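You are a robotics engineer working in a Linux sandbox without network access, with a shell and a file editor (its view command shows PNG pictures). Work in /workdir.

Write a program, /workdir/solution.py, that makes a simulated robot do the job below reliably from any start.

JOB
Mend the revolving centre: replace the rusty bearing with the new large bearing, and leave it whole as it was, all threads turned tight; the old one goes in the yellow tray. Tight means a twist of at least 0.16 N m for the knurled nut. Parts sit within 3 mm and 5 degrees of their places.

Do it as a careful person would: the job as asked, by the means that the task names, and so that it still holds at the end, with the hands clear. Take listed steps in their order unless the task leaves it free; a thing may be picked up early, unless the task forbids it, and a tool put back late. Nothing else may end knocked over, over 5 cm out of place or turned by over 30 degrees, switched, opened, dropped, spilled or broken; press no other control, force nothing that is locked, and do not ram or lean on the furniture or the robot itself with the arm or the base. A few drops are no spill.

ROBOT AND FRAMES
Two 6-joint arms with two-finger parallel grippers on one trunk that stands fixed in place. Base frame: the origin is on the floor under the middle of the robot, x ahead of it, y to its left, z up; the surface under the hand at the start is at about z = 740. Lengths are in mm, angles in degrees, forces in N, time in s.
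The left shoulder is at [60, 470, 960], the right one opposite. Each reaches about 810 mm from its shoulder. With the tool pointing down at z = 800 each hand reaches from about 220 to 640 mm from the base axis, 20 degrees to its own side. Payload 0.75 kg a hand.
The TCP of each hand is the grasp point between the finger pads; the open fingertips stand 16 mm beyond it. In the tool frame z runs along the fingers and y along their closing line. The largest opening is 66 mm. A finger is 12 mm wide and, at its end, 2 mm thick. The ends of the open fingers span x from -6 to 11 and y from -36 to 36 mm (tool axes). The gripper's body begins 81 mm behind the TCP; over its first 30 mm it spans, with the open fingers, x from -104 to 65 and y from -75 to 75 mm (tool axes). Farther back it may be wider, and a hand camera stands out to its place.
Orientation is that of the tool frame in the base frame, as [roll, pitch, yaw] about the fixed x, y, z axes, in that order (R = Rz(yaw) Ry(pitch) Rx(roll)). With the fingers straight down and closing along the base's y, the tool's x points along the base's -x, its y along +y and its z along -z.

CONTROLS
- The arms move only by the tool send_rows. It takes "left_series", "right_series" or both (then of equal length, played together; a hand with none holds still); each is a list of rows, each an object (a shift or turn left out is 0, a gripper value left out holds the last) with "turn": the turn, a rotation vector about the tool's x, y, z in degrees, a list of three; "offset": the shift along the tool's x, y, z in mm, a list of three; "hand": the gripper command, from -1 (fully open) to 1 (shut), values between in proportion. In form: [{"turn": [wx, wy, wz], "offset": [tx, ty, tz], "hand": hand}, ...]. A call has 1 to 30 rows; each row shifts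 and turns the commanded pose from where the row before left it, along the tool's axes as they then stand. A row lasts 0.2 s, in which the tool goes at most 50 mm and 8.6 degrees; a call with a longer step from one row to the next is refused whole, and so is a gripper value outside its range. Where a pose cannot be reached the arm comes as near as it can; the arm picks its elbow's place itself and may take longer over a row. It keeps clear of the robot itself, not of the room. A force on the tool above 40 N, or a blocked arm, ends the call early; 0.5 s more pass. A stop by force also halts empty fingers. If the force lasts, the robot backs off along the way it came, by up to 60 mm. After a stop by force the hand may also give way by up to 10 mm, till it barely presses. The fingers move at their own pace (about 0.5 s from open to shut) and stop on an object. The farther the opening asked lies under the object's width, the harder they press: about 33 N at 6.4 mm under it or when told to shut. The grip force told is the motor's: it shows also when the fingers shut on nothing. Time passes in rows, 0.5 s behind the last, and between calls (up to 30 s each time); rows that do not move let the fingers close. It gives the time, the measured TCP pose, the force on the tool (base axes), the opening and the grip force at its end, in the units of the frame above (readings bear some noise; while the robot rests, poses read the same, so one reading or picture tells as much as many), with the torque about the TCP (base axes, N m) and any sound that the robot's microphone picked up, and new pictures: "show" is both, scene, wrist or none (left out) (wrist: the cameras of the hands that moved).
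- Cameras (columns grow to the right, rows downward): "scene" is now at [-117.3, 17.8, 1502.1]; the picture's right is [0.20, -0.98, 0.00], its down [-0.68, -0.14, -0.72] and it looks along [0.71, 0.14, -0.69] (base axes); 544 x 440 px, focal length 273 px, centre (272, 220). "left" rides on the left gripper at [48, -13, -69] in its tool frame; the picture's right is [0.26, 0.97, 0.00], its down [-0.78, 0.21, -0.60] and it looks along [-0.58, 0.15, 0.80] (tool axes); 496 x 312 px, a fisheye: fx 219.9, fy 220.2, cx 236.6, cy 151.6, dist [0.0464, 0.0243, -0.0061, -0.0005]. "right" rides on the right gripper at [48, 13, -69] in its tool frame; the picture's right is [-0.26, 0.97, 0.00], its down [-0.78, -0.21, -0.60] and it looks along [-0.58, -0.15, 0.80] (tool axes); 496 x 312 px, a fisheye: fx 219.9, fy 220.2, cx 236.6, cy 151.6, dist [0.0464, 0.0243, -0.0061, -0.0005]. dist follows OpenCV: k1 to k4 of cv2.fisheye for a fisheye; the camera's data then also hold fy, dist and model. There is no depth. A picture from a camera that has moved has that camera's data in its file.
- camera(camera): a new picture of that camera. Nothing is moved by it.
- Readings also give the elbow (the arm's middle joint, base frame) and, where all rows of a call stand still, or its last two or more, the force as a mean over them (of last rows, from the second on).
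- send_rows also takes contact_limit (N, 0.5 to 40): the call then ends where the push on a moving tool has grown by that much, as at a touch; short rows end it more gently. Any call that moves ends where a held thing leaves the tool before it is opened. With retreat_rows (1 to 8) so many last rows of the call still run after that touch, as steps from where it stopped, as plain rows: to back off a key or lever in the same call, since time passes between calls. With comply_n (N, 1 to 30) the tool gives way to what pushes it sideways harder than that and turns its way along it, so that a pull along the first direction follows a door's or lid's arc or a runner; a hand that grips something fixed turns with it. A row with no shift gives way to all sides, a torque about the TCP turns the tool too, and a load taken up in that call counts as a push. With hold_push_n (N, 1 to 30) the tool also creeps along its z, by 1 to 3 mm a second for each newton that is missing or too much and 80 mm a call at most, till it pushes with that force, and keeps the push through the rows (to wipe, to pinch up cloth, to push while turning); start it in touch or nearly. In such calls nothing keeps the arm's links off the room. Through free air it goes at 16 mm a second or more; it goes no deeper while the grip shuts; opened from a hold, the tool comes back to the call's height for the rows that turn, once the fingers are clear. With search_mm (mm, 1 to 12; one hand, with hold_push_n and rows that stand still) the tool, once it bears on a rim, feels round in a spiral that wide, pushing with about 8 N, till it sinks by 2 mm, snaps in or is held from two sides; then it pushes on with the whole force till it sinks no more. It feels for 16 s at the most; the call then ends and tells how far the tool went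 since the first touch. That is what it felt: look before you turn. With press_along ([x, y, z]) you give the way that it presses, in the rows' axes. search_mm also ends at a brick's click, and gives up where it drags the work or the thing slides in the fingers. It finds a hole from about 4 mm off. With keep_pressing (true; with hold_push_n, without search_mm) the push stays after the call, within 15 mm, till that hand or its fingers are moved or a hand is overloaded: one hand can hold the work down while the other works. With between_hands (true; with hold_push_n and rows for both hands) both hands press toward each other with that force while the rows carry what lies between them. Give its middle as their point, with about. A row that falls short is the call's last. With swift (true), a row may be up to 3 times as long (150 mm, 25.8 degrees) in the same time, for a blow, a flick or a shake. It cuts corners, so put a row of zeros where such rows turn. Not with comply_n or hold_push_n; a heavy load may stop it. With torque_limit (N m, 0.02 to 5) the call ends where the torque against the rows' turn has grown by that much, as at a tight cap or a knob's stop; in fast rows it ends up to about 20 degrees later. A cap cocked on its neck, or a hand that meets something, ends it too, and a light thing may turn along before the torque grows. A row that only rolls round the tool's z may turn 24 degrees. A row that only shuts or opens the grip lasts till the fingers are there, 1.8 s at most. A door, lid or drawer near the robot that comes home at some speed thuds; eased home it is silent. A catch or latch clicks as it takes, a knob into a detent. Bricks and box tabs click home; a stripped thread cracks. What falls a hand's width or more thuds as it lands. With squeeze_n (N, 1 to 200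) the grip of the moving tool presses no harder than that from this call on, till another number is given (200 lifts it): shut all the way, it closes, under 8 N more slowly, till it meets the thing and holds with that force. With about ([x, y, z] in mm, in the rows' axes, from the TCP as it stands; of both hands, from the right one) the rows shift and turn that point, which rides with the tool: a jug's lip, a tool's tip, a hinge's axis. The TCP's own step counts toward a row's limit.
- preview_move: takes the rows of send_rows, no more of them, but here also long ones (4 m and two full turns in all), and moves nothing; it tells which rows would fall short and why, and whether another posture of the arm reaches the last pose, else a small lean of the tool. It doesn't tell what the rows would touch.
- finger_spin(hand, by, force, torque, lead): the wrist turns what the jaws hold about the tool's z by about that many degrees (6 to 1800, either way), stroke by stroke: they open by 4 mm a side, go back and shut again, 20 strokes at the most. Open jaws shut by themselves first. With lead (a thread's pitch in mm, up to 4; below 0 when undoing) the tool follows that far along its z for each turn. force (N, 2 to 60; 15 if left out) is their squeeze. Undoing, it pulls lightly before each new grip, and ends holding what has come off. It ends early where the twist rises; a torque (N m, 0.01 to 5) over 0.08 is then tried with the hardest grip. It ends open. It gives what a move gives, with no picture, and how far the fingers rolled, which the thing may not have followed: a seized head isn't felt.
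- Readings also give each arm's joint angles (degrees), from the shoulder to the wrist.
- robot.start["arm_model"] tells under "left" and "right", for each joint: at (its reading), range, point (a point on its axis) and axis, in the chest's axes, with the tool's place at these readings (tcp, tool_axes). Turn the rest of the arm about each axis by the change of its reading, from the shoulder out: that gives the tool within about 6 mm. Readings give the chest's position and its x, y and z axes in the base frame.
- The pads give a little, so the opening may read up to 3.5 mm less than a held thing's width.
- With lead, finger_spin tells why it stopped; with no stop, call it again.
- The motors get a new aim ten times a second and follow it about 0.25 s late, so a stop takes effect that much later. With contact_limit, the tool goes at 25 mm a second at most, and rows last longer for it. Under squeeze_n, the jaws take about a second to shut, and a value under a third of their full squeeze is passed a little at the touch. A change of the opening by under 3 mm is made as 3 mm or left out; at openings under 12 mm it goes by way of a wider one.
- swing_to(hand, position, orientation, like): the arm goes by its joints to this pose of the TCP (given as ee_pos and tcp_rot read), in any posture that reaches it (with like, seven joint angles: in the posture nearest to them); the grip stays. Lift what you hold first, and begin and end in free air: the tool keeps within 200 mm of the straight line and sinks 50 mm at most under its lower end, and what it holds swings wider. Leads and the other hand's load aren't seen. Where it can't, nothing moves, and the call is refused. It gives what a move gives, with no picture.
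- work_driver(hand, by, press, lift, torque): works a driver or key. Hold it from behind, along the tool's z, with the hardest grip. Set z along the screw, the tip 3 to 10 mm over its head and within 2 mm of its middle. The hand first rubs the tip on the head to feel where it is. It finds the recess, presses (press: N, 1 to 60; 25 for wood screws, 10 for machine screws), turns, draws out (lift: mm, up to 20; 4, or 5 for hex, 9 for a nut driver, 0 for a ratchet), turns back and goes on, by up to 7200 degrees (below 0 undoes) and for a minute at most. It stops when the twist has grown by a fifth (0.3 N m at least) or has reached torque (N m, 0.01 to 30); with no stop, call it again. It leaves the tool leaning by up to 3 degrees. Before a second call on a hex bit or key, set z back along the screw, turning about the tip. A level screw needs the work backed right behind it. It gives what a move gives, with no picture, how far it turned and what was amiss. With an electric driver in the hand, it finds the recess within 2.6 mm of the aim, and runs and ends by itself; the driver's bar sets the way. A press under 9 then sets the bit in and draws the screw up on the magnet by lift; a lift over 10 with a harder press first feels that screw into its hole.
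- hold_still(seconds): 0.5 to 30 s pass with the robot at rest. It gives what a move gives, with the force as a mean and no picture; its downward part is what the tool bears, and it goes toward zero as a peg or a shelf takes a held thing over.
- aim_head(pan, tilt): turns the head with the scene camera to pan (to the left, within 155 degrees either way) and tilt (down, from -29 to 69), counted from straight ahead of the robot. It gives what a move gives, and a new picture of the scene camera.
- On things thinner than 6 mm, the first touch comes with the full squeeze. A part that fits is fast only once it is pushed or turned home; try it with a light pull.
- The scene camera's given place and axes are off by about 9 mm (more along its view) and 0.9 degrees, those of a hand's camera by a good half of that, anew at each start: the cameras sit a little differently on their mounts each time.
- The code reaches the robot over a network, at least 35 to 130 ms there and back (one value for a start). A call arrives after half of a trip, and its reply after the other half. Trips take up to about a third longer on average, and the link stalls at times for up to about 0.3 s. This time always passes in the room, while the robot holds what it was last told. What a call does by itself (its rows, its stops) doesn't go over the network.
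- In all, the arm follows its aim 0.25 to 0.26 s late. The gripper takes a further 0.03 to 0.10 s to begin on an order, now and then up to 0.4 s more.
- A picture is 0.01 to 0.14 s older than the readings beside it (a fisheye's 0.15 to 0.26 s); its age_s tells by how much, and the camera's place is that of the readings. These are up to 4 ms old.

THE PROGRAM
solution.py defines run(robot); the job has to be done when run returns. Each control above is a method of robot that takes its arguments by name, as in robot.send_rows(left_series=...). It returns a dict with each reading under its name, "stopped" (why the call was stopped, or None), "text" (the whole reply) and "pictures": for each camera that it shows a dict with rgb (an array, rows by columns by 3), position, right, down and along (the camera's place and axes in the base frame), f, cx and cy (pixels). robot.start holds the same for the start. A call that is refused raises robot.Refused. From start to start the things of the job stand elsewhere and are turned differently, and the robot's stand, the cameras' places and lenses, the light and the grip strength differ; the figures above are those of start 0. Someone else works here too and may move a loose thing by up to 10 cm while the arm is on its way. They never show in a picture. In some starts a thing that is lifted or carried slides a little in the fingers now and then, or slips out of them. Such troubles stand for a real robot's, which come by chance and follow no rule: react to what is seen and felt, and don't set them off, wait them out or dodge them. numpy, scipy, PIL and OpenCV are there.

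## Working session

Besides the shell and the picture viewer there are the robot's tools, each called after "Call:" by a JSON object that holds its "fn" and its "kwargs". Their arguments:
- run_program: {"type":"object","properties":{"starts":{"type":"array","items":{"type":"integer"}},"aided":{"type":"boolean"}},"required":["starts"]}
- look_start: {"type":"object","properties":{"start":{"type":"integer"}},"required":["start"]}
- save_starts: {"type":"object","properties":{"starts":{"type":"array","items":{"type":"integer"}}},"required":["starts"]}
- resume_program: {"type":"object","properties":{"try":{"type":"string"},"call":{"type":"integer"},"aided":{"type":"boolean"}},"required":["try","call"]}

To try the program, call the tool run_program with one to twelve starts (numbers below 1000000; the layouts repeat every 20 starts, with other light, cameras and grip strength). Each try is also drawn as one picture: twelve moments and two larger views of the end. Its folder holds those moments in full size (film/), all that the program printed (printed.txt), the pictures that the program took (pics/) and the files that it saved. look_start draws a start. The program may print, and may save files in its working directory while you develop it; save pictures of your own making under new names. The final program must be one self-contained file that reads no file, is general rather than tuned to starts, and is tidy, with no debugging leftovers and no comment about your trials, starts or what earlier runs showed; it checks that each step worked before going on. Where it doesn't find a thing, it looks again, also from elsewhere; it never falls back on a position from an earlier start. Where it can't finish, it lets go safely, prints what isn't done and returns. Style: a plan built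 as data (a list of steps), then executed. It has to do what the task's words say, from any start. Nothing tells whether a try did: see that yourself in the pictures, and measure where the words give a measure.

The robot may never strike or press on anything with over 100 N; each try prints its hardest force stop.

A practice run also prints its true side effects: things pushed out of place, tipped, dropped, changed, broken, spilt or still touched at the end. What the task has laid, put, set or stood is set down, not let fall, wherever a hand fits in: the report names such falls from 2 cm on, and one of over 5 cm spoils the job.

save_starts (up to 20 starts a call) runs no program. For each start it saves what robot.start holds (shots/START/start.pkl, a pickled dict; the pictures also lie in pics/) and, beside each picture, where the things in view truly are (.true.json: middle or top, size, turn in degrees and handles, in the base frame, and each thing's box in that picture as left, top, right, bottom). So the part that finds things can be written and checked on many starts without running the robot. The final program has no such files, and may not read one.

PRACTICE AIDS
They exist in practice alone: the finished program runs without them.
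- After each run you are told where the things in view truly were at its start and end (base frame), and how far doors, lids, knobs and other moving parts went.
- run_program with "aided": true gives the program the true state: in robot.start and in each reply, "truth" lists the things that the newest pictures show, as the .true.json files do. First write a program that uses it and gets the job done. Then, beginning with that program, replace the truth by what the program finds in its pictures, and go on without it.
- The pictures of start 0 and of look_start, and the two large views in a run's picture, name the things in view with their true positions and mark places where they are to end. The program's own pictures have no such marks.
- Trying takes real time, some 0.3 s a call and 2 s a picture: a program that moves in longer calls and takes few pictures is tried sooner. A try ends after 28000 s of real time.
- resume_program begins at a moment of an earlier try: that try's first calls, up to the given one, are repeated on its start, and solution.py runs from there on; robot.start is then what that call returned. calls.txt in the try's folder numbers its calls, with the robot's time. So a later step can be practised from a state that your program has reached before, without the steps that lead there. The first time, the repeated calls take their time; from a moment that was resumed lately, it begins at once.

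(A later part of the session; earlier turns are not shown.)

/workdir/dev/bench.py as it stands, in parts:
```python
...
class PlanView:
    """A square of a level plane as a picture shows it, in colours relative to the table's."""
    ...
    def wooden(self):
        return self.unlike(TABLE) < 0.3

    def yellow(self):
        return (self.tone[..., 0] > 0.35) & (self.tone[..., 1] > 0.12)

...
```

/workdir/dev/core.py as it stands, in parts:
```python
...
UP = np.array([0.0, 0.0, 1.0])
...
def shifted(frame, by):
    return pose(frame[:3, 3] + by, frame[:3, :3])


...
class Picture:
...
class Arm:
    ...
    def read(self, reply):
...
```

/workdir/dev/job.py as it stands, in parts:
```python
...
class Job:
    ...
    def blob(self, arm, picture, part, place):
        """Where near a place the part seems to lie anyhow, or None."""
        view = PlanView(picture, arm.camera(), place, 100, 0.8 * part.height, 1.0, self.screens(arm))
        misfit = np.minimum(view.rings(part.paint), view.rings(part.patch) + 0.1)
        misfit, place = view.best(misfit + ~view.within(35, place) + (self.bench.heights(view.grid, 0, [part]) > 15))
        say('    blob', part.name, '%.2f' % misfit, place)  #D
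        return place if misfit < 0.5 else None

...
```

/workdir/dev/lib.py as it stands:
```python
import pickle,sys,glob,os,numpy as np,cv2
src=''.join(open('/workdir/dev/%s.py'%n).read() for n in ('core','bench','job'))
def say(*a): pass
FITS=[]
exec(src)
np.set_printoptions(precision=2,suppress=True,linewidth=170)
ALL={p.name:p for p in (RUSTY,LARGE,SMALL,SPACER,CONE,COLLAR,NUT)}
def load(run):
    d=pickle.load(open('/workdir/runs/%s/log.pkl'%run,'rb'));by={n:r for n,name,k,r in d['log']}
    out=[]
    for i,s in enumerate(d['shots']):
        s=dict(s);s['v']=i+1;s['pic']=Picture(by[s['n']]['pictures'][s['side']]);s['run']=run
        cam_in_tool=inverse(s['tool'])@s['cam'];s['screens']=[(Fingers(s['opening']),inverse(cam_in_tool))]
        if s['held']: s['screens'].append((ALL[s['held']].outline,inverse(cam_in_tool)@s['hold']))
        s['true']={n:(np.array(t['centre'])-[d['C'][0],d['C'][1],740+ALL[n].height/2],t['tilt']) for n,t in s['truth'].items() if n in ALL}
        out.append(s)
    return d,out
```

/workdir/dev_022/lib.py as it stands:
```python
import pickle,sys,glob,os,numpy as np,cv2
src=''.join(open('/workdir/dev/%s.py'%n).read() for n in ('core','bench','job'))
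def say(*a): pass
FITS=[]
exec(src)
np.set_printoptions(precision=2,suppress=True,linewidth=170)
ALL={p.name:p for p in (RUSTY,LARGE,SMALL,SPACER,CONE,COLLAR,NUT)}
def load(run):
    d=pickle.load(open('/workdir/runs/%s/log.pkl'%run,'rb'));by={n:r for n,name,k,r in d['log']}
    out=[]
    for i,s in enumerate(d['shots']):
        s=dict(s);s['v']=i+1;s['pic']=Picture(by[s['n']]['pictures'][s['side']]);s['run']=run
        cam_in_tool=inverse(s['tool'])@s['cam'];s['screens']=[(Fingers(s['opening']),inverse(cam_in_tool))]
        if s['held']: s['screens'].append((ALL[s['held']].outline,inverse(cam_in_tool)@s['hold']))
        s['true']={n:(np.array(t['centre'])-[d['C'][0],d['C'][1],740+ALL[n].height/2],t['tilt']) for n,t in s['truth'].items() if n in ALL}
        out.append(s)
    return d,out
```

Call:
{"fn": "run_program", "kwargs": {"starts": [120,121,122,123,124,125,126,127,128,129,130,131], "aided": true}}

```text
start 120: the program ran to its end; ended at 1326 s after 696 calls; force stops 0; side effects: none; picture: runs/028_start120/film.png
truly, at the start (base frame, mm): large bearing middle [541.0, 14.0, 745.0], turned 93.0 degrees; cone head middle [530.0, 140.0, 829.0], turned -90.0 degrees; flanged collar middle [530.0, 140.0, 852.0], turned -90.0 degrees; knurled nut middle [530.0, 140.0, 871.0], turned -90.0 degrees; scrap tray top [451.0, -113.0, 744.0], turned -55.0 degrees; yellow tray middle [451.0, -113.0, 752.0], turned -55.0 degrees
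truly, at the end (base frame, mm): cone head middle [531.0, 140.0, 830.0], turned -91.0 degrees; flanged collar middle [530.0, 140.0, 853.0], turned 118.0 degrees; knurled nut middle [530.0, 140.0, 871.0], turned 0.0 degrees; rusty bearing middle [455.0, -109.0, 749.0], turned -128.0 degrees; scrap tray top [451.0, -113.0, 744.0], turned -55.0 degrees; yellow tray middle [451.0, -113.0, 752.0], turned -55.0 degrees
mount: the flanged collar has left the fingers
recover: the flanged collar is no longer where it was

start 121: the program ran to its end; ended at 1009 s after 540 calls; force stops 0; side effects: none; picture: runs/028_start121/film.png
truly, at the start (base frame, mm): large bearing middle [531.0, 57.0, 745.0], turned 49.0 degrees; cone head middle [480.0, 140.0, 829.0], turned -90.0 degrees; knurled nut middle [480.0, 140.0, 871.0], turned -90.0 degrees; scrap tray top [386.0, 19.0, 744.0], turned -157.0 degrees; yellow tray middle [386.0, 19.0, 752.0], turned -157.0 degrees; leaflet middle [731.0, 257.0, 873.0], turned -96.0 degrees
truly, at the end (base frame, mm): cone head middle [480.0, 140.0, 830.0], turned -95.0 degrees; flanged collar middle [480.0, 140.0, 853.0], turned -91.0 degrees; knurled nut middle [480.0, 140.0, 871.0], turned 127.0 degrees; rusty bearing middle [389.0, 17.0, 749.0], turned -108.0 degrees; scrap tray top [387.0, 17.0, 744.0], turned -157.0 degrees

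start 122: the program ran to its end; ended at 1009 s after 549 calls; force stops 0; side effects: none; picture: runs/028_start122/film.png
truly, at the start (base frame, mm): large bearing middle [568.0, 30.0, 745.0], turned -21.0 degrees; cone head middle [480.0, 90.0, 829.0], turned -90.0 degrees; knurled nut middle [480.0, 90.0, 871.0], turned -90.0 degrees; scrap tray top [342.0, 26.0, 744.0], turned -27.0 degrees; yellow tray middle [342.0, 26.0, 752.0], turned -27.0 degrees
truly, at the end (base frame, mm): cone head middle [480.0, 90.0, 830.0], turned -90.0 degrees; flanged collar middle [480.0, 90.0, 853.0], turned -91.0 degrees; knurled nut middle [480.0, 90.0, 871.0], turned 156.0 degrees; rusty bearing middle [345.0, 21.0, 749.0], turned -106.0 degrees; scrap tray top [342.0, 25.0, 744.0], turned -27.0 degrees

start 123: the program ran to its end; ended at 959 s after 538 calls; force stops 0; side effects: none; picture: runs/028_start123/film.png
truly, at the start (base frame, mm): large bearing middle [481.0, 33.0, 745.0], turned -147.0 degrees; cone head middle [480.0, 140.0, 829.0], turned -90.0 degrees; knurled nut middle [480.0, 140.0, 871.0], turned -90.0 degrees; scrap tray top [328.0, -17.0, 744.0], turned 9.0 degrees; yellow tray middle [328.0, -17.0, 752.0], turned 9.0 degrees; leaflet middle [704.0, 113.0, 873.0], turned -106.0 degrees
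truly, at the end (base frame, mm): cone head middle [480.0, 140.0, 830.0], turned -95.0 degrees; flanged collar middle [480.0, 140.0, 853.0], turned -94.0 degrees; knurled nut middle [480.0, 140.0, 871.0], turned 155.0 degrees; rusty bearing middle [328.0, -18.0, 749.0], turned -114.0 degrees; scrap tray top [328.0, -17.0, 744.0], turned 9.0 degrees
remove: the cone head has left the fingers

start 124: the program ran to its end; ended at 992 s after 546 calls; force stops 0; side effects: none; picture: runs/028_start124/film.png
truly, at the start (base frame, mm): large bearing middle [364.0, 157.0, 745.0], turned -43.0 degrees; cone head middle [430.0, 140.0, 829.0], turned -90.0 degrees; flanged collar middle [430.0, 140.0, 852.0], turned -90.0 degrees; knurled nut middle [430.0, 140.0, 871.0], turned -90.0 degrees; scrap tray top [374.0, -47.0, 744.0], turned -109.0 degrees; yellow tray middle [374.0, -47.0, 752.0], turned -109.0 degrees; leaflet middle [741.0, 22.0, 873.0], turned -101.0 degrees
truly, at the end (base frame, mm): cone head middle [430.0, 140.0, 830.0], turned -91.0 degrees; flanged collar middle [430.0, 140.0, 853.0], turned -90.0 degrees; knurled nut middle [430.0, 140.0, 871.0], turned 156.0 degrees; rusty bearing middle [375.0, -45.0, 749.0], turned -121.0 degrees; scrap tray top [374.0, -47.0, 744.0], turned -109.0 degrees

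start 125: the program ran to its end; ended at 1077 s after 586 calls; force stops 0; side effects: none; picture: runs/028_start125/film.png
truly, at the start (base frame, mm): large bearing middle [542.0, 16.0, 745.0], turned 157.0 degrees; cone head middle [480.0, 90.0, 829.0], turned -90.0 degrees; knurled nut middle [480.0, 90.0, 871.0], turned -90.0 degrees; scrap tray top [333.0, -101.0, 744.0], turned 20.0 degrees; yellow tray middle [333.0, -101.0, 752.0], turned 20.0 degrees; leaflet middle [697.0, 0.0, 873.0], turned -90.0 degrees
truly, at the end (base frame, mm): cone head middle [480.0, 90.0, 829.0], turned -97.0 degrees; flanged collar middle [480.0, 90.0, 852.0], turned -92.0 degrees; knurled nut middle [480.0, 90.0, 871.0], turned 155.0 degrees; rusty bearing middle [333.0, -99.0, 749.0], turned -117.0 degrees; scrap tray top [333.0, -101.0, 744.0], turned 20.0 degrees; yellow tray middle [333.0, -101.0, 752.0], turned 20.0 degrees

start 126: the program ran to its end; ended at 1042 s after 564 calls; force stops 0; side effects: none; picture: runs/028_start126/film.png
truly, at the start (base frame, mm): large bearing middle [373.0, 86.0, 745.0], turned -1.0 degrees; cone head middle [480.0, 90.0, 829.0], turned -90.0 degrees; knurled nut middle [480.0, 90.0, 871.0], turned -90.0 degrees; scrap tray top [494.0, -94.0, 744.0], turned -102.0 degrees; yellow tray middle [494.0, -94.0, 752.0], turned -102.0 degrees
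truly, at the end (base frame, mm): cone head middle [480.0, 90.0, 830.0], turned -97.0 degrees; flanged collar middle [480.0, 90.0, 853.0], turned -90.0 degrees; knurled nut middle [480.0, 90.0, 871.0], turned 157.0 degrees; rusty bearing middle [499.0, -91.0, 749.0], turned -133.0 degrees; scrap tray top [494.0, -94.0, 744.0], turned -102.0 degrees
survey: the tray is not in sight
survey: the tray is not in sight
survey: the tray is not in sight

start 127: the program ran to its end; ended at 1018 s after 562 calls; force stops 0; side effects: none; picture: runs/028_start127/film.png
truly, at the start (base frame, mm): large bearing middle [392.0, 117.0, 745.0], turned -49.0 degrees; cone head middle [480.0, 90.0, 829.0], turned -90.0 degrees; flanged collar middle [480.0, 90.0, 852.0], turned -90.0 degrees; knurled nut middle [480.0, 90.0, 871.0], turned -90.0 degrees; scrap tray top [367.0, -184.0, 744.0], turned -119.0 degrees; yellow tray middle [367.0, -184.0, 752.0], turned -119.0 degrees; leaflet middle [675.0, 174.0, 873.0], turned -81.0 degrees
truly, at the end (base frame, mm): cone head middle [480.0, 90.0, 830.0], turned -92.0 degrees; flanged collar middle [480.0, 90.0, 853.0], turned -90.0 degrees; knurled nut middle [480.0, 90.0, 871.0], turned 140.0 degrees; rusty bearing middle [367.0, -181.0, 749.0], turned -119.0 degrees; scrap tray top [367.0, -184.0, 744.0], turned -119.0 degrees; yellow tray middle [367.0, -184.0, 752.0], turned -119.0 degrees

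start 128: the program ran to its end; ended at 1408 s after 805 calls; force stops 0; side effects: none; picture: runs/028_start128/film.png
truly, at the start (base frame, mm): large bearing middle [438.0, 102.0, 745.0], turned -23.0 degrees; cone head middle [430.0, 190.0, 829.0], turned -90.0 degrees; flanged collar middle [430.0, 190.0, 852.0], turned -90.0 degrees; knurled nut middle [430.0, 190.0, 871.0], turned -90.0 degrees; scrap tray top [409.0, -144.0, 744.0], turned -55.0 degrees; yellow tray middle [409.0, -144.0, 752.0], turned -55.0 degrees
truly, at the end (base frame, mm): small bearing middle [430.0, 190.0, 837.0], turned 18.0 degrees; cone head middle [405.0, 394.0, 764.0], turned -140.0 degrees; flanged collar middle [323.0, 254.0, 751.0], turned -110.0 degrees; knurled nut middle [284.0, 172.0, 747.0], turned -167.0 degrees; rusty bearing middle [410.0, -139.0, 749.0], turned -138.0 degrees; scrap tray top [408.0, -142.0, 744.0], turned -55.0 degrees; yellow tray middle [408.0, -142.0, 752.0], turned -55.0 degrees
remove: the knurled nut has left the fingers
mount: the small bearing has left the fingers
mount: the cone head has left the fingers
recover: the cone head is not to be found
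mount: the cone head is no longer where it was
mount: the cone head is not to be found
mount: the cone head is not to be found
not done: put back the cone head; put back the flanged collar; screw the knurled nut tight

start 129: the program ran to its end; ended at 1561 s after 676 calls; force stops 0; side effects: none; picture: runs/028_start129/film.png
truly, at the start (base frame, mm): large bearing middle [354.0, -43.0, 745.0], turned -97.0 degrees; cone head middle [430.0, -10.0, 829.0], turned -90.0 degrees; flanged collar middle [430.0, -10.0, 852.0], turned -90.0 degrees; knurled nut middle [430.0, -10.0, 871.0], turned -90.0 degrees; scrap tray top [341.0, -328.0, 744.0], turned -106.0 degrees; yellow tray middle [341.0, -328.0, 752.0], turned -106.0 degrees
truly, at the end (base frame, mm): large bearing middle [354.0, -43.0, 745.0], turned -97.0 degrees; brass spacer middle [263.0, 75.0, 747.0], turned -98.0 degrees; small bearing middle [282.0, 14.0, 744.0], turned -99.0 degrees; cone head middle [334.0, 159.0, 764.0], turned -86.0 degrees; flanged collar middle [393.0, 114.0, 751.0], turned 28.0 degrees; knurled nut middle [331.0, 78.0, 747.0], turned 18.0 degrees; rusty bearing middle [444.0, 161.0, 745.0], turned -72.0 degrees; scrap tray top [341.0, -328.0, 744.0], turned -106.0 degrees; yellow tray middle [341.0, -328.0, 752.0], turned -106.0 degrees
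remove: the nut sits badly in the fingers
remove: the nut sits badly in the fingers
discard: the tray is out of reach
discard: the tray is out of reach
discard: the tray is out of reach
discard: the tray is out of reach
not done: put the rusty bearing in the tray; fit the new large bearing; put back the brass spacer; put back the small bearing; put back the cone head; put back the flanged collar; screw the knurled nut tight

start 130: the program ran to its end; ended at 978 s after 538 calls; force stops 0; side effects: none; picture: runs/028_start130/film.png
truly, at the start (base frame, mm): large bearing middle [400.0, 28.0, 745.0], turned -73.0 degrees; cone head middle [430.0, 140.0, 829.0], turned -90.0 degrees; flanged collar middle [430.0, 140.0, 852.0], turned -90.0 degrees; knurled nut middle [430.0, 140.0, 871.0], turned -90.0 degrees; scrap tray top [445.0, -140.0, 744.0], turned -68.0 degrees; yellow tray middle [445.0, -140.0, 752.0], turned -68.0 degrees; leaflet middle [643.0, 29.0, 873.0], turned -89.0 degrees
truly, at the end (base frame, mm): cone head middle [430.0, 140.0, 830.0], turned -90.0 degrees; flanged collar middle [430.0, 140.0, 852.0], turned -91.0 degrees; knurled nut middle [430.0, 140.0, 871.0], turned 155.0 degrees; rusty bearing middle [447.0, -140.0, 749.0], turned -127.0 degrees; scrap tray top [445.0, -140.0, 744.0], turned -68.0 degrees; yellow tray middle [445.0, -140.0, 752.0], turned -68.0 degrees

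start 131: the program ran to its end; ended at 1077 s after 591 calls; force stops 1, the hardest at 69 N; side effects: none; picture: runs/028_start131/film.png
truly, at the start (base frame, mm): large bearing middle [444.0, -50.0, 745.0], turned 169.0 degrees; cone head middle [430.0, 40.0, 829.0], turned -90.0 degrees; flanged collar middle [430.0, 40.0, 852.0], turned -90.0 degrees; knurled nut middle [430.0, 40.0, 871.0], turned -90.0 degrees; scrap tray top [554.0, -212.0, 744.0], turned -119.0 degrees; yellow tray middle [554.0, -212.0, 752.0], turned -119.0 degrees; leaflet middle [645.0, 128.0, 873.0], turned -94.0 degrees
truly, at the end (base frame, mm): cone head middle [430.0, 40.0, 830.0], turned -90.0 degrees; flanged collar middle [430.0, 40.0, 853.0], turned -90.0 degrees; knurled nut middle [430.0, 40.0, 871.0], turned 26.0 degrees; rusty bearing middle [558.0, -211.0, 749.0], turned -134.0 degrees; scrap tray top [555.0, -212.0, 744.0], turned -119.0 degrees; yellow tray middle [555.0, -212.0, 752.0], turned -119.0 degrees
mount: the arm was stopped: stopped in row 14 (right hand): the force on the tool passed its limit at 69 N (the readings are from after the stop); the commanded pose is now the measured one
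```

```bash
cd /workdir; ls dev/*.txt; grep -n "" runs/028_start128/log.txt | cut -c1-230 | grep -A75 "STEP 10" | grep -v "settle\|scan knur\|scan flan"
```

```text
dev/plan_knock.txt
dev/resume.txt
249:STEP 10 put back the cone head call 383 t690 cpu24 [ 0.  -1.1 -0.7  0.   0.1  0.1]
250:   v56 call 386 t694
254:    scan cone head 0.17 0.60 [-57.3 125.3  -0. ] [-55. 126.   0.] t0
255:    scan cone head 0.28 0.24 [-104.3   78.9   -0. ] [-55. 126.   0.] t0
256:    anyhow cone head 0.60 least 0.67 [-57.3 125.3  -0.1] t0 [-55. 126.   0.] t0
257:   v57 call 390 t700
258:    again cone head 0.54 [ 0.3 -0.4 -0.1  0.1 -0.2 -0. ] [-57.2 124.7  -0.1] [-55. 126.   0.] t0
260:  picked cone head left lean 0 op 52.9 [ 2.4  0.  26.7]
261:    SOUND ['heard: thud']
262:    STOP stopped in row 13 (left hand): the held thing left the tool; the commanded pose is now the measured one [ 0. -0.  0.]
263:    GRIP cone head 0.0 [-32.4  85.2 133.2]
264:TROUBLE mount the cone head has left the fingers
265:   v58 call 403 t722
266:    scan cone head 0.42 0.00 [-26.4 109.2  -0. ] [-25. 204.   0.] t120
267:    scan cone head 0.41 0.01 [102.9  22.2   0. ] [-25. 204.   0.] t120
268:    changes (array([-138.,  -18.]), 1.97, True) (array([-94.,  70.]), 1.79, True) (array([ -62., -286.]), 0.83, False) (array([-22., 226.]), 1.32, False) (array([ -14., -330.]), 1.66, False) (array([  10., -398.]), 1.07, False
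269:    search cone head [ -14. -330.] [-25. 204.   0.] t120
270:   v59 call 409 t733
271:    scan cone head 0.41 0.03 [  33.4 -224.1    1.8] [-25. 204.   0.] t120
272:    blob cone head 0.67 [  12. -307.]
273:    search cone head [-22. 226.] [-25. 204.   0.] t120
274:   v60 call 413 t743
277:    scan cone head 0.42 0.25 [-43.6 213.1   0. ] [-25. 204.   0.] t120
278:    scan cone head 0.34 0.17 [-98.3 107.9   0.1] [-25. 204.   0.] t120
279:    blob cone head 0.37 [-21. 192.]
280:   v61 call 416 t746
281:    scan cone head 0.39 0.20 [-41.9 211.6  -0. ] [-25. 204.   0.] t120
282:    scan cone head 0.39 0.21 [-45.  208.4  -0. ] [-25. 204.   0.] t120
283:    blob cone head 0.38 [-24. 192.]
284:    anyhow cone head 0.25 least 0.33 [-29.6 200.    0. ] t180 [-25. 204.   0.] t120
285:    search cone head [  10. -398.] [-25. 204.   0.] t120
286:   v62 call 420 t757
287:    scan cone head 0.41 0.17 [ 132.7 -295.     2.7] [-25. 204.   0.] t120
288:    blob cone head 0.42 [  28. -428.]
289:   v63 call 423 t761
290:    scan cone head 0.41 0.00 [ 122. -432.   -0.] [-25. 204.   0.] t120
291:    blob cone head 0.42 [  26. -462.]
292:   v64 call 426 t764
293:    scan cone head 0.41 0.00 [ 119. -429.   -0.] [-25. 204.   0.] t120
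294:    blob cone head 0.41 [  27. -496.]
295:    anyhow cone head 0.00 least 0.33 [  27. -496.   -0.] t0 [-25. 204.   0.] t120
296:    search cone head [ 10. -78.] [-25. 204.   0.] t120
297:   v65 call 430 t776
298:    scan cone head 0.43 0.00 [   2. -101.    0.] [-25. 204.   0.] t120
299:    scan cone head 0.42 0.00 [ 102. -114.   -0.] [-25. 204.   0.] t120
300:    blob cone head 0.42 [ 40. -95.]
301:   v66 call 433 t780
302:    scan cone head 0.43 0.00 [ 23. -99.  -0.] [-25. 204.   0.] t120
303:    scan cone head 0.41 0.00 [   9.9 -142.     0. ] [-25. 204.   0.] t120
304:    blob cone head 0.41 [  40. -112.]
305:    anyhow cone head 0.00 least 0.33 [  40. -112.    0.] t0 [-25. 204.   0.] t120
306:    search cone head [ -62. -286.] [-25. 204.   0.] t120
307:   v67 call 437 t793
308:    scan cone head 0.41 0.01 [   8.9 -181.9   -0. ] [-25. 204.   0.] t120
309:    blob cone head 0.48 [ -87. -262.]
310:   v68 call 440 t796
311:    scan cone head 0.41 0.03 [ -62.8 -172.3   -0.8] [-25. 204.   0.] t120
312:    blob cone head 0.42 [ -71. -231.]
313:   v69 call 443 t800
315:    scan cone head 0.41 0.02 [  15.4 -193.7    1.4] [-25. 204.   0.] t120
316:    blob cone head 0.42 [ -82. -219.]
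317:    anyhow cone head 0.00 least 0.33 [ -82. -219.   -0.] t0 [-25. 204.   0.] t120
318:    search cone head [106.  34.] [-25. 204.   0.] t120
319:   v70 call 447 t814
320:    scan cone head 0.41 0.00 [129.1  24.9   0. ] [-25. 204.   0.] t120
321:    scan cone head 0.41 0.00 [137.  14.  -0.] [-25. 204.   0.] t120
322:    blob cone head 0.41 [136.  24.]
323:   v71 call 450 t817
324:    scan cone head 0.42 0.00 [129.  43.  -0.] [-25. 204.   0.] t120
```

```bash
cd /workdir; grep -n "" runs/028_start129/log.txt | cut -c1-170 | grep  "STEP\|TROUBLE\|down\|picked\|tray\|strays\|held\|calib" | head -90
```

```text
1:STEP 0 find the centre, the new bearing and the tray call 0 t0 cpu0 
5:  calibrated left [ 11.9 -22.    0.2  -0.    0.2   0.6  -0.2   0.    0.   -2.1  -0.5  -0.6  -3.9  -4.5   2.6  -0.5   0.2   0.1   0.    0.1   0.2  -0.   -0.   -0. ]
6:STEP 1 unscrew the knurled nut call 16 t24 cpu1 [ 0.  -1.1 -0.6  0.   0.   0. ]
11:    held 0.89 [ 0.4  0.2  0.2 -0.4 -0.2 -0. ] truth [  0.   0. 124.] t0 est [ -0.2  -0.9 123.8] hold [-1.   0.2 -2.1]
15:    held 0.77 [ 0.3  0.1  0.1 -0.3 -0.2 -0. ] truth [  0.   0. 125.] t0 est [ -0.2  -0.8 125.1] hold [-0.2  0.1 -0.3]
19:    held 0.77 [ 0.4  0.3  1.3 -0.4 -0.  -0. ] truth [  0.   0. 126.] t0 est [ -0.2  -0.8 126. ] hold [-0.5  0.3 -5. ]
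20:TROUBLE remove the nut sits badly in the fingers
25:    held 0.78 [ 0.4  0.2  2.3 -0.4  0.   0. ] truth [  0.   0. 126.] t0 est [ -0.3  -0.7 125.8] hold [-1.2  0.3 -3.3]
29:    held 0.77 [ 0.4  0.1  0.6 -0.3 -0.2 -0. ] truth [  0.   0. 127.] t0 est [ -0.3  -0.9 127. ] hold [-0.5  0.1 -0.7]
32:    held 0.73 [ 0.5  0.2  1.6 -0.3 -0.2 -0. ] truth [  0.   0. 128.] t0 est [ -0.4  -0.9 128.2] hold [-1.8  0.3 -5.1]
33:TROUBLE remove the nut sits badly in the fingers
39:    held 0.78 [ 0.3  0.1  0.4 -0.2 -0.1 -0. ] truth [  0.   0. 128.] t0 est [ -0.1  -0.8 127.6] hold [-0.9  0.1 -0.4]
43:    held 0.76 [ 0.5  0.1  0.6 -0.2 -0.5 -0. ] truth [  0.   0. 129.] t0 est [ -0.3  -1.  128.7] hold [-0.9  0.1 -0.9]
47:    held 0.75 [ 0.3  0.   1.2 -0.1 -0.6 -0. ] truth [  0.   0. 130.] t0 est [ -0.2  -0.9 129.7] hold [-1.4  0.1 -0.2]
51:    held 0.77 [ 0.3  0.   0.6 -0.2 -0.3 -0. ] truth [  0.   0. 131.] t0 est [ -0.2  -0.7 130.7] hold [-1.   0.1 -0.1]
59:    held 0.77 [ 0.5  0.   1.3 -0.2 -0.3 -0. ] truth [  0.   0. 132.] t0 est [ -0.4  -0.7 131.8] hold [-1.2  0.1 -1.2]
66:    held 0.76 [ 0.4  0.   1.6 -0.1 -0.4 -0. ] truth [  0.   0. 133.] t0 est [ -0.3  -0.8 132.8] hold [-0.4  0.2 -1.6]
71:    strays 0 489
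73:    held 0.70 [ 0.2 -0.1  0.7  0.4  1.7 -0. ] truth [-98.  90.  25.] t4 est [-98.7  87.8  24.9] hold [-0.6  0.1 -2.4]
74:  down knurled nut [-98.9  87.7   2. ] 0 8 [-4.  6. 12.]
75:STEP 2 take off the flanged collar call 163 t248 cpu4 [ 0.  -0.7 -1.6 -0.   0.6 -0. ]
85:    strays 0 494
87:    held 0.65 [ 0.4  0.3 -0.8 -0.  -0.1 -0. ] truth [-35. 122.  19.] t1 est [-36.1 120.6  18.2] hold [2.3 0.3 0.3]
88:  down flanged collar [-36.6 121.    0.8] 0 4 [-2.  2. -0.]
89:STEP 3 take off the cone head call 188 t299 cpu5 [-0.  -1.3 -0.9  0.  -0.1  0. ]
102:    strays 0 395
104:    held 0.60 [-0.3  0.2  1.3  0.1  0.5 -0. ] truth [-96. 169.  26.] t1 est [-98.3 166.6  26.1] hold [ 2.4  0.2 -2. ]
105:  down cone head [-99.  167.3   0.8] 0 4 [-1.  1. -4.]
106:STEP 4 take off the small bearing call 214 t361 cpu7 [ 0.  -1.2 -1.1  0.1  0.1 -0. ]
123:    strays 0 510
125:    held 0.71 [ 0.9  0.1 -0.   0.   1.4 -0. ] truth [-149.    26.    18.5] t1 est [-149.4   23.7   18.4] hold [0.2 0.1 1.2]
126:  down small bearing [-148.9   23.3    0.4] 0 4 [-0. -0. -0.]
127:STEP 5 take off the brass spacer call 238 t412 cpu8 [ 0.1 -1.  -1.2 -0.   0.2 -0. ]
144:    strays 0 423
146:    held 0.72 [ 0.5  0.4 -1.  -0.1 -0.8 -0. ] truth [-163.    89.    20.5] t0 est [-164.    86.1   18.8] hold [-0.1  0.4  0.4]
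147:  down brass spacer [-164.8   87.2    0.9] 0 4 [-0.  1.  0.]
148:STEP 6 put the rusty bearing in the tray call 262 t465 cpu10 [ 0.  -0.9 -1.3  0.2  0.3  0.1]
152:  calibrated right [  3.  -23.7   1.3  -0.1   0.1   0.    0.7  -0.1  -0.2  -0.4  -1.2  -1.2  -1.5   4.5  -2.4  -0.6  -0.1   0.5  -0.1   0.1   0.1  -0.   -0.   -0. ]
154:  tray [ -84.5 -318.2] [ -91.4 -313.6]
172:    strays 0 582
174:    held 0.66 [ 0.8  0.2 -0.1 -0.   0.9  0. ] truth [ -2. 186.  20.] t0 est [ -4.8 185.1  19.9] hold [0.2 0.2 0.3]
175:  down rusty bearing [ -4.7 183.7  -0.4] 0 4 [-0. -1.  0.]
191:  picked rusty bearing left lean 0 op 33.7 [ 1.9  0.  16.7]
197:    strays 0 610
199:    held 0.67 [ 0.2  0.2 -0.1  0.1 -0.2  0. ] truth [ 12. 172.  22.] t0 est [  9.8 171.3  21.2] hold [-0.2  0.2 -0.2]
200:  down rusty bearing [  9.9 170.9  -0.2] 0 4 [-0.  1.  2.]
216:  picked rusty bearing left lean 0 op 33.7 [ 2.   0.  16.4]
222:    strays 0 627
224:    held 0.67 [ 0.4  0.2 -0.2 -0.   0.2 -0. ] truth [ 12. 171.  21.] t0 est [  9.3 171.1  20.7] hold [-0.2  0.2 -0.4]
225:  down rusty bearing [  9.7 170.9  -0.2] 0 4 [-2.  2.  0.]
239:  picked rusty bearing left lean 0 op 33.7 [ 2.1  0.  17.3]
245:    strays 0 610
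247:    held 0.65 [ 0.4  0.2  0.  -0.   0.3 -0. ] truth [ 13. 171.  22.] t0 est [ 11.2 170.7  21.5] hold [-0.   0.2  0.3]
248:  down rusty bearing [  9.6 171.6  -0.2] 0 4 [-3.  2. -0.]
249:TROUBLE discard the tray is out of reach
264:  picked rusty bearing left lean 0 op 33.7 [ 2.7  0.  17.6]
270:    strays 0 586
272:    held 0.68 [ 0.7  0.2 -0.1  0.1 -0.5  0. ] truth [ 12. 171.  21.] t0 est [ 10.2 170.9  20.7] hold [0.2 0.2 0.7]
273:  down rusty bearing [ 10.4 171.9   0. ] 0 4 [-2. -0.  2.]
289:  picked rusty bearing left lean 0 op 33.7 [ 2.1  0.  17.5]
295:    strays 0 604
297:    held 0.66 [ 0.3  0.2 -0.2  0.   0.2 -0. ] truth [ 11. 173.  19.] t0 est [  9.2 172.8  18.6] hold [0.  0.2 0.7]
298:  down rusty bearing [ 10.1 171.4  -0.3] 0 4 [-2.  2.  2.]
312:  picked rusty bearing left lean 0 op 33.3 [ 1.4  0.  17.1]
318:    strays 0 614
320:    held 0.67 [ 0.3  0.2 -0.1  0.   0.  -0. ] truth [ 13. 172.  21.] t0 est [ 11.1 171.4  20.4] hold [-0.7  0.2  0.2]
321:  down rusty bearing [ 10.4 171.7  -0.2] 0 4 [-2.  3.  2.]
336:  picked rusty bearing left lean 0 op 33.7 [ 2.   0.  17.1]
341:    strays 0 607
343:    held 0.66 [ 0.4  0.2 -0.2 -0.   0.1 -0. ] truth [ 14. 171.  22.] t0 est [ 11.5 170.7  21.4] hold [-0.2  0.2  0.3]
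344:  down rusty bearing [ 10.9 171.8  -0.3] 0 4 [-3.  2.  0.]
345:TROUBLE discard the tray is out of reach
360:  picked rusty bearing left lean 0 op 33.7 [ 3.1  0.  17.3]
366:    strays 0 603
368:    held 0.65 [ 1.2  0.2  0.1 -0.1  0.1 -0. ] truth [ 15. 171.  21.] t0 est [ 13.  170.4  21.1] hold [0.2 0.2 0.3]
369:  down rusty bearing [ 11.9 171.4  -0.1] 0 4 [-2.  2.  4.]
383:  picked rusty bearing left lean 0 op 33.7 [ 2.1  0.  17.8]
388:    strays 0 609
390:    held 0.67 [ 0.6  0.2 -0.2 -0.1  0.3  0. ] truth [ 15. 172.  22.] t0 est [ 12.4 171.7  21.3] hold [-0.3  0.2  1. ]
391:  down rusty bearing [ 10.8 172.6  -0.2] 0 4 [-3.  2.  2.]
406:  picked rusty bearing left lean 0 op 33.7 [ 1.9  0.  16.1]
412:    strays 0 622
414:    held 0.64 [ 0.6  0.2 -0.4  0.  -0.2 -0. ] truth [ 14. 171.  20.] t0 est [ 12.1 170.5  19.4] hold [-0.5  0.2 -0.6]
415:  down rusty bearing [ 11.8 170.7  -0.2] 0 4 [-1.  0.  3.]
430:  picked rusty bearing left lean 0 op 33.3 [ 1.6  0.  16.4]
436:    strays 0 619
438:    held 0.64 [ 0.4  0.2 -0.1 -0.   0.2 -0. ] truth [ 11. 172.  20.] t0 est [  9.2 171.1  20.1] hold [-0.6  0.2 -0.4]
439:  down rusty bearing [ 10.1 170.4  -0.2] 0 4 [-3.  1.  4.]
440:TROUBLE discard the tray is out of reach
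453:  picked rusty bearing left lean 0 op 33.7 [ 3.   0.  17.4]
```

```bash
cd /workdir; grep -n -B14 -A14 "STOP" runs/028_start131/log.txt | cut -c1-200 | head -60
```

```text
168-  picked rusty bearing right lean 0 op 33.8 [ 1.4  0.  16.9]
169-   v38 call 272 t494
170-    strays 0 597
171-   v39 call 275 t497
172-    held 0.72 [ 0.1 -0.1 -0.2 -0.  -1.  -0. ] truth [ 124. -252.   18.] t1 est [ 117.3 -257.2   17.1] hold [-0.5 -0.1  0.1]
173-  down rusty bearing [ 120.8 -256.     2.4] 4.0 8 [-6. -3.  5.]
174-   v40 call 283 t509
175-  tray [ 119.7 -255.9] [ 119.4 -256.7]
176-  in tray 0.36 [ 121.8 -257. ] [ 128. -251.    4.] t0
177-STEP 7 fit the new large bearing call 283 t509 cpu13 [ 0.  -1.1 -0.7 -0.   0.1  0. ]
178-   v41 call 286 t514
179-    scan large bearing 0.27 0.80 [ 12.5 -91.7  -1.8] [ 14. -90.   0.] t0
180-    scan small bearing 0.35 0.70 [-134.1   24.8   -0.6] [-132.    27.    -0.5] t0
181-    scan brass spacer 0.44 0.00 [-93.8 -20.1  -0. ] [-165.    88.    -0.5] t0
182:    STOP stopped in row 14 (right hand): the force on the tool passed its limit at 69 N (the readings are from after the stop); the commanded pose is now the measured one [-5. -5. -0.]
183-TROUBLE mount the arm was stopped: stopped in row 14 (right hand): the force on the tool passed its limit at 69 N (the readings are from after the stop); the commanded pose is now the measured one
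184-   v42 call 295 t525
185-    scan large bearing 0.29 0.81 [ 12.2 -92.1  -1.6] [ 14. -90.   0.] t0
186-   v43 call 299 t533
187-    again large bearing 0.72 [-0.6 -0.9  0.3 -0.1 -0.6  0. ] [ 11.1 -91.6  -1.3] [ 14. -90.   0.] t0
188-    settle [-0.8  0.4 -0.2] 1
189-  picked large bearing right lean 0 op 33.8 [ 2.1  0.  17.3]
190-   v44 call 307 t550
191-    scan flanged collar 0.20 0.78 [-36.9 128.2  -0.1] [-37. 123.   0.] t0
192-    scan flanged collar 0.32 0.39 [-44.9 110.2  11.3] [-37. 123.   0.] t0
193-    scan cone head 0.34 0.21 [-64.   75.2   7.1] [-98. 168.   0.] t0
194-    scan brass spacer 0.44 0.00 [-195.8   22.9    0. ] [-165.    88.    -0.5] t0
195-    strays 0 540
196-   v45 call 310 t553
--
346-   v74 call 552 t1007
347-    held 0.93 [-0.1  0.2 -0.2  0.  -1.   0. ] truth [  0.   0. 128.] t0 est [ -0.2  -0.  127.4] hold [-0.2  0.2  0.5]
348-    turn 240 [ -0.4  -0.4 126.3] 26.2 [ 0. -1.  3.] M 0.08 j6 -115.8 False
349-    settle [-0.3 -0.4  0.3] 1
350-   v75 call 561 t1019
351-    held 0.90 [ 0.1  0.2  0.4  0.  -1.1  0. ] truth [  0.   0. 127.] t0 est [ -0.2   0.2 126.6] hold [ 0.4  0.2 -1.3]
352-    turn 240 [ -0.6  -0.2 125.5] 26.4 [-1.  2. -1.] M 0.11 j6 -115.8 False
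353-    settle [ 0.3  0.3 -0.2] 1
354-   v76 call 570 t1032
355-    held 0.90 [ 0.2  0.2 -0.2  0.  -1.5  0. ] truth [  0.   0. 126.] t0 est [ -0.3   0.4 125.4] hold [-1.   0.2  0.3]
356-    turn 240 [ -0.6  -0.2 124.3] 26.2 [ 0. -1.  1.] M 0.12 j6 -116.0 False
357-    settle [ 0.2 -0.2  0.3] 1
358-   v77 call 579 t1048
359-    held 0.90 [-0.1  0.1  0.5 -0.  -0.8 -0. ] truth [  0.   0. 125.] t0 est [ -0.5   0.1 124.7] hold [-0.1  0.1 -0.8]
360:    STOP stopped in row 30 (left hand): the torque grew by the amount asked; the commanded pose is now the measured one [ 5. -3.  4.]
361-    turn 240 [ -0.2  -0.3 123.7] 26.2 [ 5. -3.  4.] M -0.27 j6 -108.6 True
362-    turn 5 [ -0.5  -0.1 123.8] 26.2 [-1.  2. -2.] M 0.3 j6 -111.6 False
363-    turn 5 [ -0.5  -0.2 123.7] 26.2 [-0.  0. -1.] M 0.36 j6 -116.8 False
364-   v78 call 590 t1072
365-    on spindle knurled nut 0.90 0.18 [  0.3  -0.1 122.5] [  0.   0. 124.] t0
366-END t1077
```

```bash
cd /workdir; python3 - <<'E'
exec(open('/workdir/dev/lib.py').read())
np.set_printoptions(precision=1,suppress=True,linewidth=170)
d,S=load('028_start131')
for n,name,k,r in d['log']:
    if 283<=n<=291 and 'right_ee_pos' in r: print(n,name,len(k.get('right_series',[])),(r['stopped'] or '')[:30],r['right_joint angles'],r['right_ee_pos'],r['right_tcp_rot'],r['right_elbow'],r['right_opening'],r['left_ee_pos'])
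for n,name,k,r in d['log']:
    if n in (288,):
        for row in k['right_series']: print(row)
m=d['marks'][7]['bench'];print(m['stack'],m['places'],m['leaflet'],m['tray'],m['frame'][:3,3])
E
sed -n 148,168p runs/028_start131/log.txt | cut -c1-150
```

```text
284 send_rows 17  [47.6, 60.4, 0.0, 37.3, 1.2, 83.8, -21.8] [449.2, -37.0, 816.8] [178.4, -0.9, -110.7] [256.0, -255.9, 1056.9] 48.8 [295.9, 436.7, 1044.6]
285 send_rows 1  [47.6, 60.4, 0.0, 37.4, 1.1, 83.4, -21.8] [450.2, -36.0, 816.8] [178.5, -0.6, -110.7] [256.0, -255.9, 1056.9] 48.8 [295.9, 436.7, 1044.6]
287 send_rows 1  [47.6, 60.4, 0.0, 37.4, 1.1, 83.4, -21.8] [450.1, -36.1, 816.7] [178.5, -0.6, -110.7] [256.0, -255.9, 1056.9] 48.8 [295.9, 436.7, 1044.6]
288 send_rows 30 stopped in row 14 (right hand) [48.6, 58.3, 0.0, 42.8, 1.4, 83.8, 26.5] [429.5, -44.2, 810.4] [-179.0, -5.0, -158.3] [250.0, -255.0, 1067.0] 48.8 [295.9, 436.8, 1044.6]
289 send_rows 1  [48.6, 58.3, 0.0, 42.8, 1.4, 83.6, 26.3] [430.0, -43.7, 810.4] [-179.1, -4.8, -158.1] [250.0, -255.0, 1067.0] 48.8 [295.9, 436.8, 1044.6]
290 send_rows 1  [48.6, 58.3, 0.0, 42.8, 1.4, 83.6, 26.3] [430.3, -43.6, 810.1] [-179.1, -4.8, -158.1] [250.0, -255.0, 1067.0] 48.8 [295.9, 436.8, 1044.6]
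291 send_rows 3  [48.6, 58.6, 0.0, 42.0, 1.4, 83.9, 26.3] [431.7, -42.2, 811.6] [-179.2, -4.5, -158.1] [250.1, -255.0, 1065.9] 48.8 [295.9, 436.8, 1044.6]
{'offset': [-0.7, -0.2, -2.1], 'turn': [0.16, -0.33, 2.34]}
{'offset': [0.2, -0.1, 0.2], 'turn': [0.0, -0.01, 2.16]}
{'offset': [0.2, -0.1, 0.1], 'turn': [0.01, -0.02, 2.42]}
{'offset': [0.2, -0.2, 0.1], 'turn': [0.01, -0.02, 2.79]}
{'offset': [0.3, -0.3, 0.2], 'turn': [0.0, -0.02, 3.27]}
{'offset': [0.3, -0.3, 0.3], 'turn': [0.0, -0.01, 3.8]}
{'offset': [0.4, -0.4, 0.5], 'turn': [0.01, -0.0, 4.4]}
{'offset': [0.5, -0.4, 0.5], 'turn': [-0.0, -0.01, 5.03]}
{'offset': [0.4, -0.5, 0.7], 'turn': [-0.0, 0.0, 5.65]}
{'offset': [0.5, -0.6, 0.7], 'turn': [0.0, 0.01, 6.25]}
{'offset': [0.5, -0.7, 0.8], 'turn': [0.0, -0.0, 6.79]}
{'offset': [0.4, -0.7, 0.9], 'turn': [0.01, 0.0, 7.25]}
{'offset': [0.4, -0.9, 0.9], 'turn': [0.0, 0.01, 7.62]}
{'offset': [0.3, -0.8, 0.9], 'turn': [0.01, -0.0, 7.87]}
{'offset': [0.2, -1.0, 1.0], 'turn': [0.01, 0.0, 8.01]}
{'offset': [0.1, -1.0, 0.9], 'turn': [0.0, 0.01, 8.0]}
{'offset': [0.0, -0.9, 0.9], 'turn': [0.01, 0.0, 7.87]}
{'offset': [-0.1, -1.0, 0.9], 'turn': [0.01, 0.0, 7.61]}
{'offset': [-0.1, -0.9, 0.9], 'turn': [0.01, 0.0, 7.24]}
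{'offset': [-0.3, -0.8, 0.8], 'turn': [0.01, 0.01, 6.77]}
{'offset': [-0.2, -0.7, 0.7], 'turn': [0.01, -0.0, 6.23]}
{'offset': [-0.4, -0.6, 0.7], 'turn': [0.0, -0.0, 5.62]}
{'offset': [-0.3, -0.6, 0.6], 'turn': [0.01, -0.0, 5.01]}
{'offset': [-0.2, -0.5, 0.6], 'turn': [0.01, -0.0, 4.37]}
{'offset': [-0.3, -0.4, 0.5], 'turn': [0.01, -0.01, 3.78]}
{'offset': [-0.2, -0.3, 0.5], 'turn': [0.02, -0.0, 3.24]}
{'offset': [-0.3, -0.4, 0.5], 'turn': [0.02, -0.01, 2.77]}
{'offset': [-0.2, -0.2, 0.5], 'turn': [0.02, -0.02, 2.4]}
{'offset': [-0.2, -0.3, 0.5], 'turn': [0.02, -0.01, 2.16]}
{'offset': [-0.3, -0.2, 0.3], 'turn': [0.01, -0.01, 2.02]}
{} {('PART', 'large bearing'): array([ 13.1, -87.6]), ('PART', 'knurled nut'): array([-101.6,   94.8]), ('PART', 'flanged collar'): array([-37. , 129.2]), ('PART', 'cone head'): array([-97.5, 169.6]), ('PART', 'small bearing'): array([-131.7,   27.1]), ('PART', 'brass spacer'): array([-163.9,   90.9])} [[  1.    0.1   0.  125.3]
 [ -0.1   1.    0.   96.9]
 [  0.    0.    1.    0. ]
 [  0.    0.    0.    1. ]] [[   0.5   -0.9    0.   119.7]
 [   0.9    0.5    0.  -255.9]
 [   0.     0.     1.     0. ]
 [   0.     0.     0.     1. ]] [442.  34. 740.]
    twist 107.4->119.2 [0. 0.] [ -0.1  -0.9 117.6] [ 1. -1. -1.] 33.6
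    twist 119.2->131.6 [0. 0.] [ -1.1  -1.4 127.6] [ 4. -5.  0.] 33.6
   v34 call 248 t449
    scan brass spacer 0.44 0.03 [-118.   -44.1   -0. ] None
    strays 0 662
   v35 call 251 t452
    held 0.65 [ 0.4  0.1 -0.5  0.1  0.6 -0. ] truth [-117.  -51.   13.] t0 est [-117.3  -50.    12.9] hold [-0.5  0.2 -0.2]
  down rusty bearing [-117.1  -51.1   -0.4] 0 4 [-1.  5.  4.]
   v36 call 260 t473
    scan large bearing 0.38 0.78 [ 13.1 -87.6   0. ] [ 14. -90.   0.] t0
    scan large bearing 0.45 0.01 [ -24.  -160.5    0.2] [ 14. -90.   0.] t0
    scan knurled nut 0.42 0.86 [-101.6   94.8   -0.1] [-100.   91.    0.] t0
    scan flanged collar 0.21 0.73 [-37.  129.2  -0.1] [-37. 123.   0.] t0
    scan flanged collar 0.32 0.33 [-49.3 108.9  11.4] [-37. 123.   0.] t0
    scan cone head 0.29 0.19 [-69.6  67.    7. ] [-98. 168.   0.] t0
    scan brass spacer 0.44 0.01 [-171.   -13.     0.1] None
    scan rusty bearing 0.12 0.78 [-118.   -49.4   -0.1] [-116.  -52.    0.] t0
   v37 call 264 t478
    again rusty bearing 0.78 [-0.   0.5  0.1  0.1 -0.5  0. ] [-118.4  -49.2    0. ] [-116.  -52.    0.] t0
    settle [-0.1  0.  -0. ] 1
  picked rusty bearing right lean 0 op 33.8 [ 1.4  0.  16.9]
```

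```bash
cd /workdir; python3 - <<'E'
exec(open('/workdir/dev/lib.py').read())
d,S=load('028_start126')
ims=[];ms=[]
for n,name,k,r in d['log'][:30]:
    if name=='camera' and k['camera']=='scene':
        p=Picture(r['pictures']['scene']);ims.append(p.rgb)
        v=PlanView(p,shifted(p.frame,-740*UP),(420,0),480,18,3)
        pl=v.blob(v.yellow());print(len(pl)*9,cv2.minAreaRect(pl.astype(np.float32)))
        ms.append(cv2.resize(np.dstack([v.yellow()*255,v.wooden()*128,v.seen*60]).astype(np.uint8)[::-1,::-1],(544,440),interpolation=0))
cv2.imwrite('pics/m.png',np.vstack([np.hstack([ims[0],ims[3]]),np.hstack([ms[0],ms[3]])])[:,:,::-1])
E
```

```text
15561 ((529.8283081054688, -96.24906158447266), (137.6635284423828, 122.73615264892578), 79.3803482055664)
15615 ((532.673095703125, -95.13459777832031), (137.67352294921875, 122.9648208618164), 78.69007110595703)
15507 ((525.3461303710938, -97.26924133300781), (137.6735076904297, 123.55315399169922), 78.69007110595703)
15399 ((527.6669921875, -99.78990936279297), (137.6298065185547, 121.43806457519531), 80.13418579101562)
```

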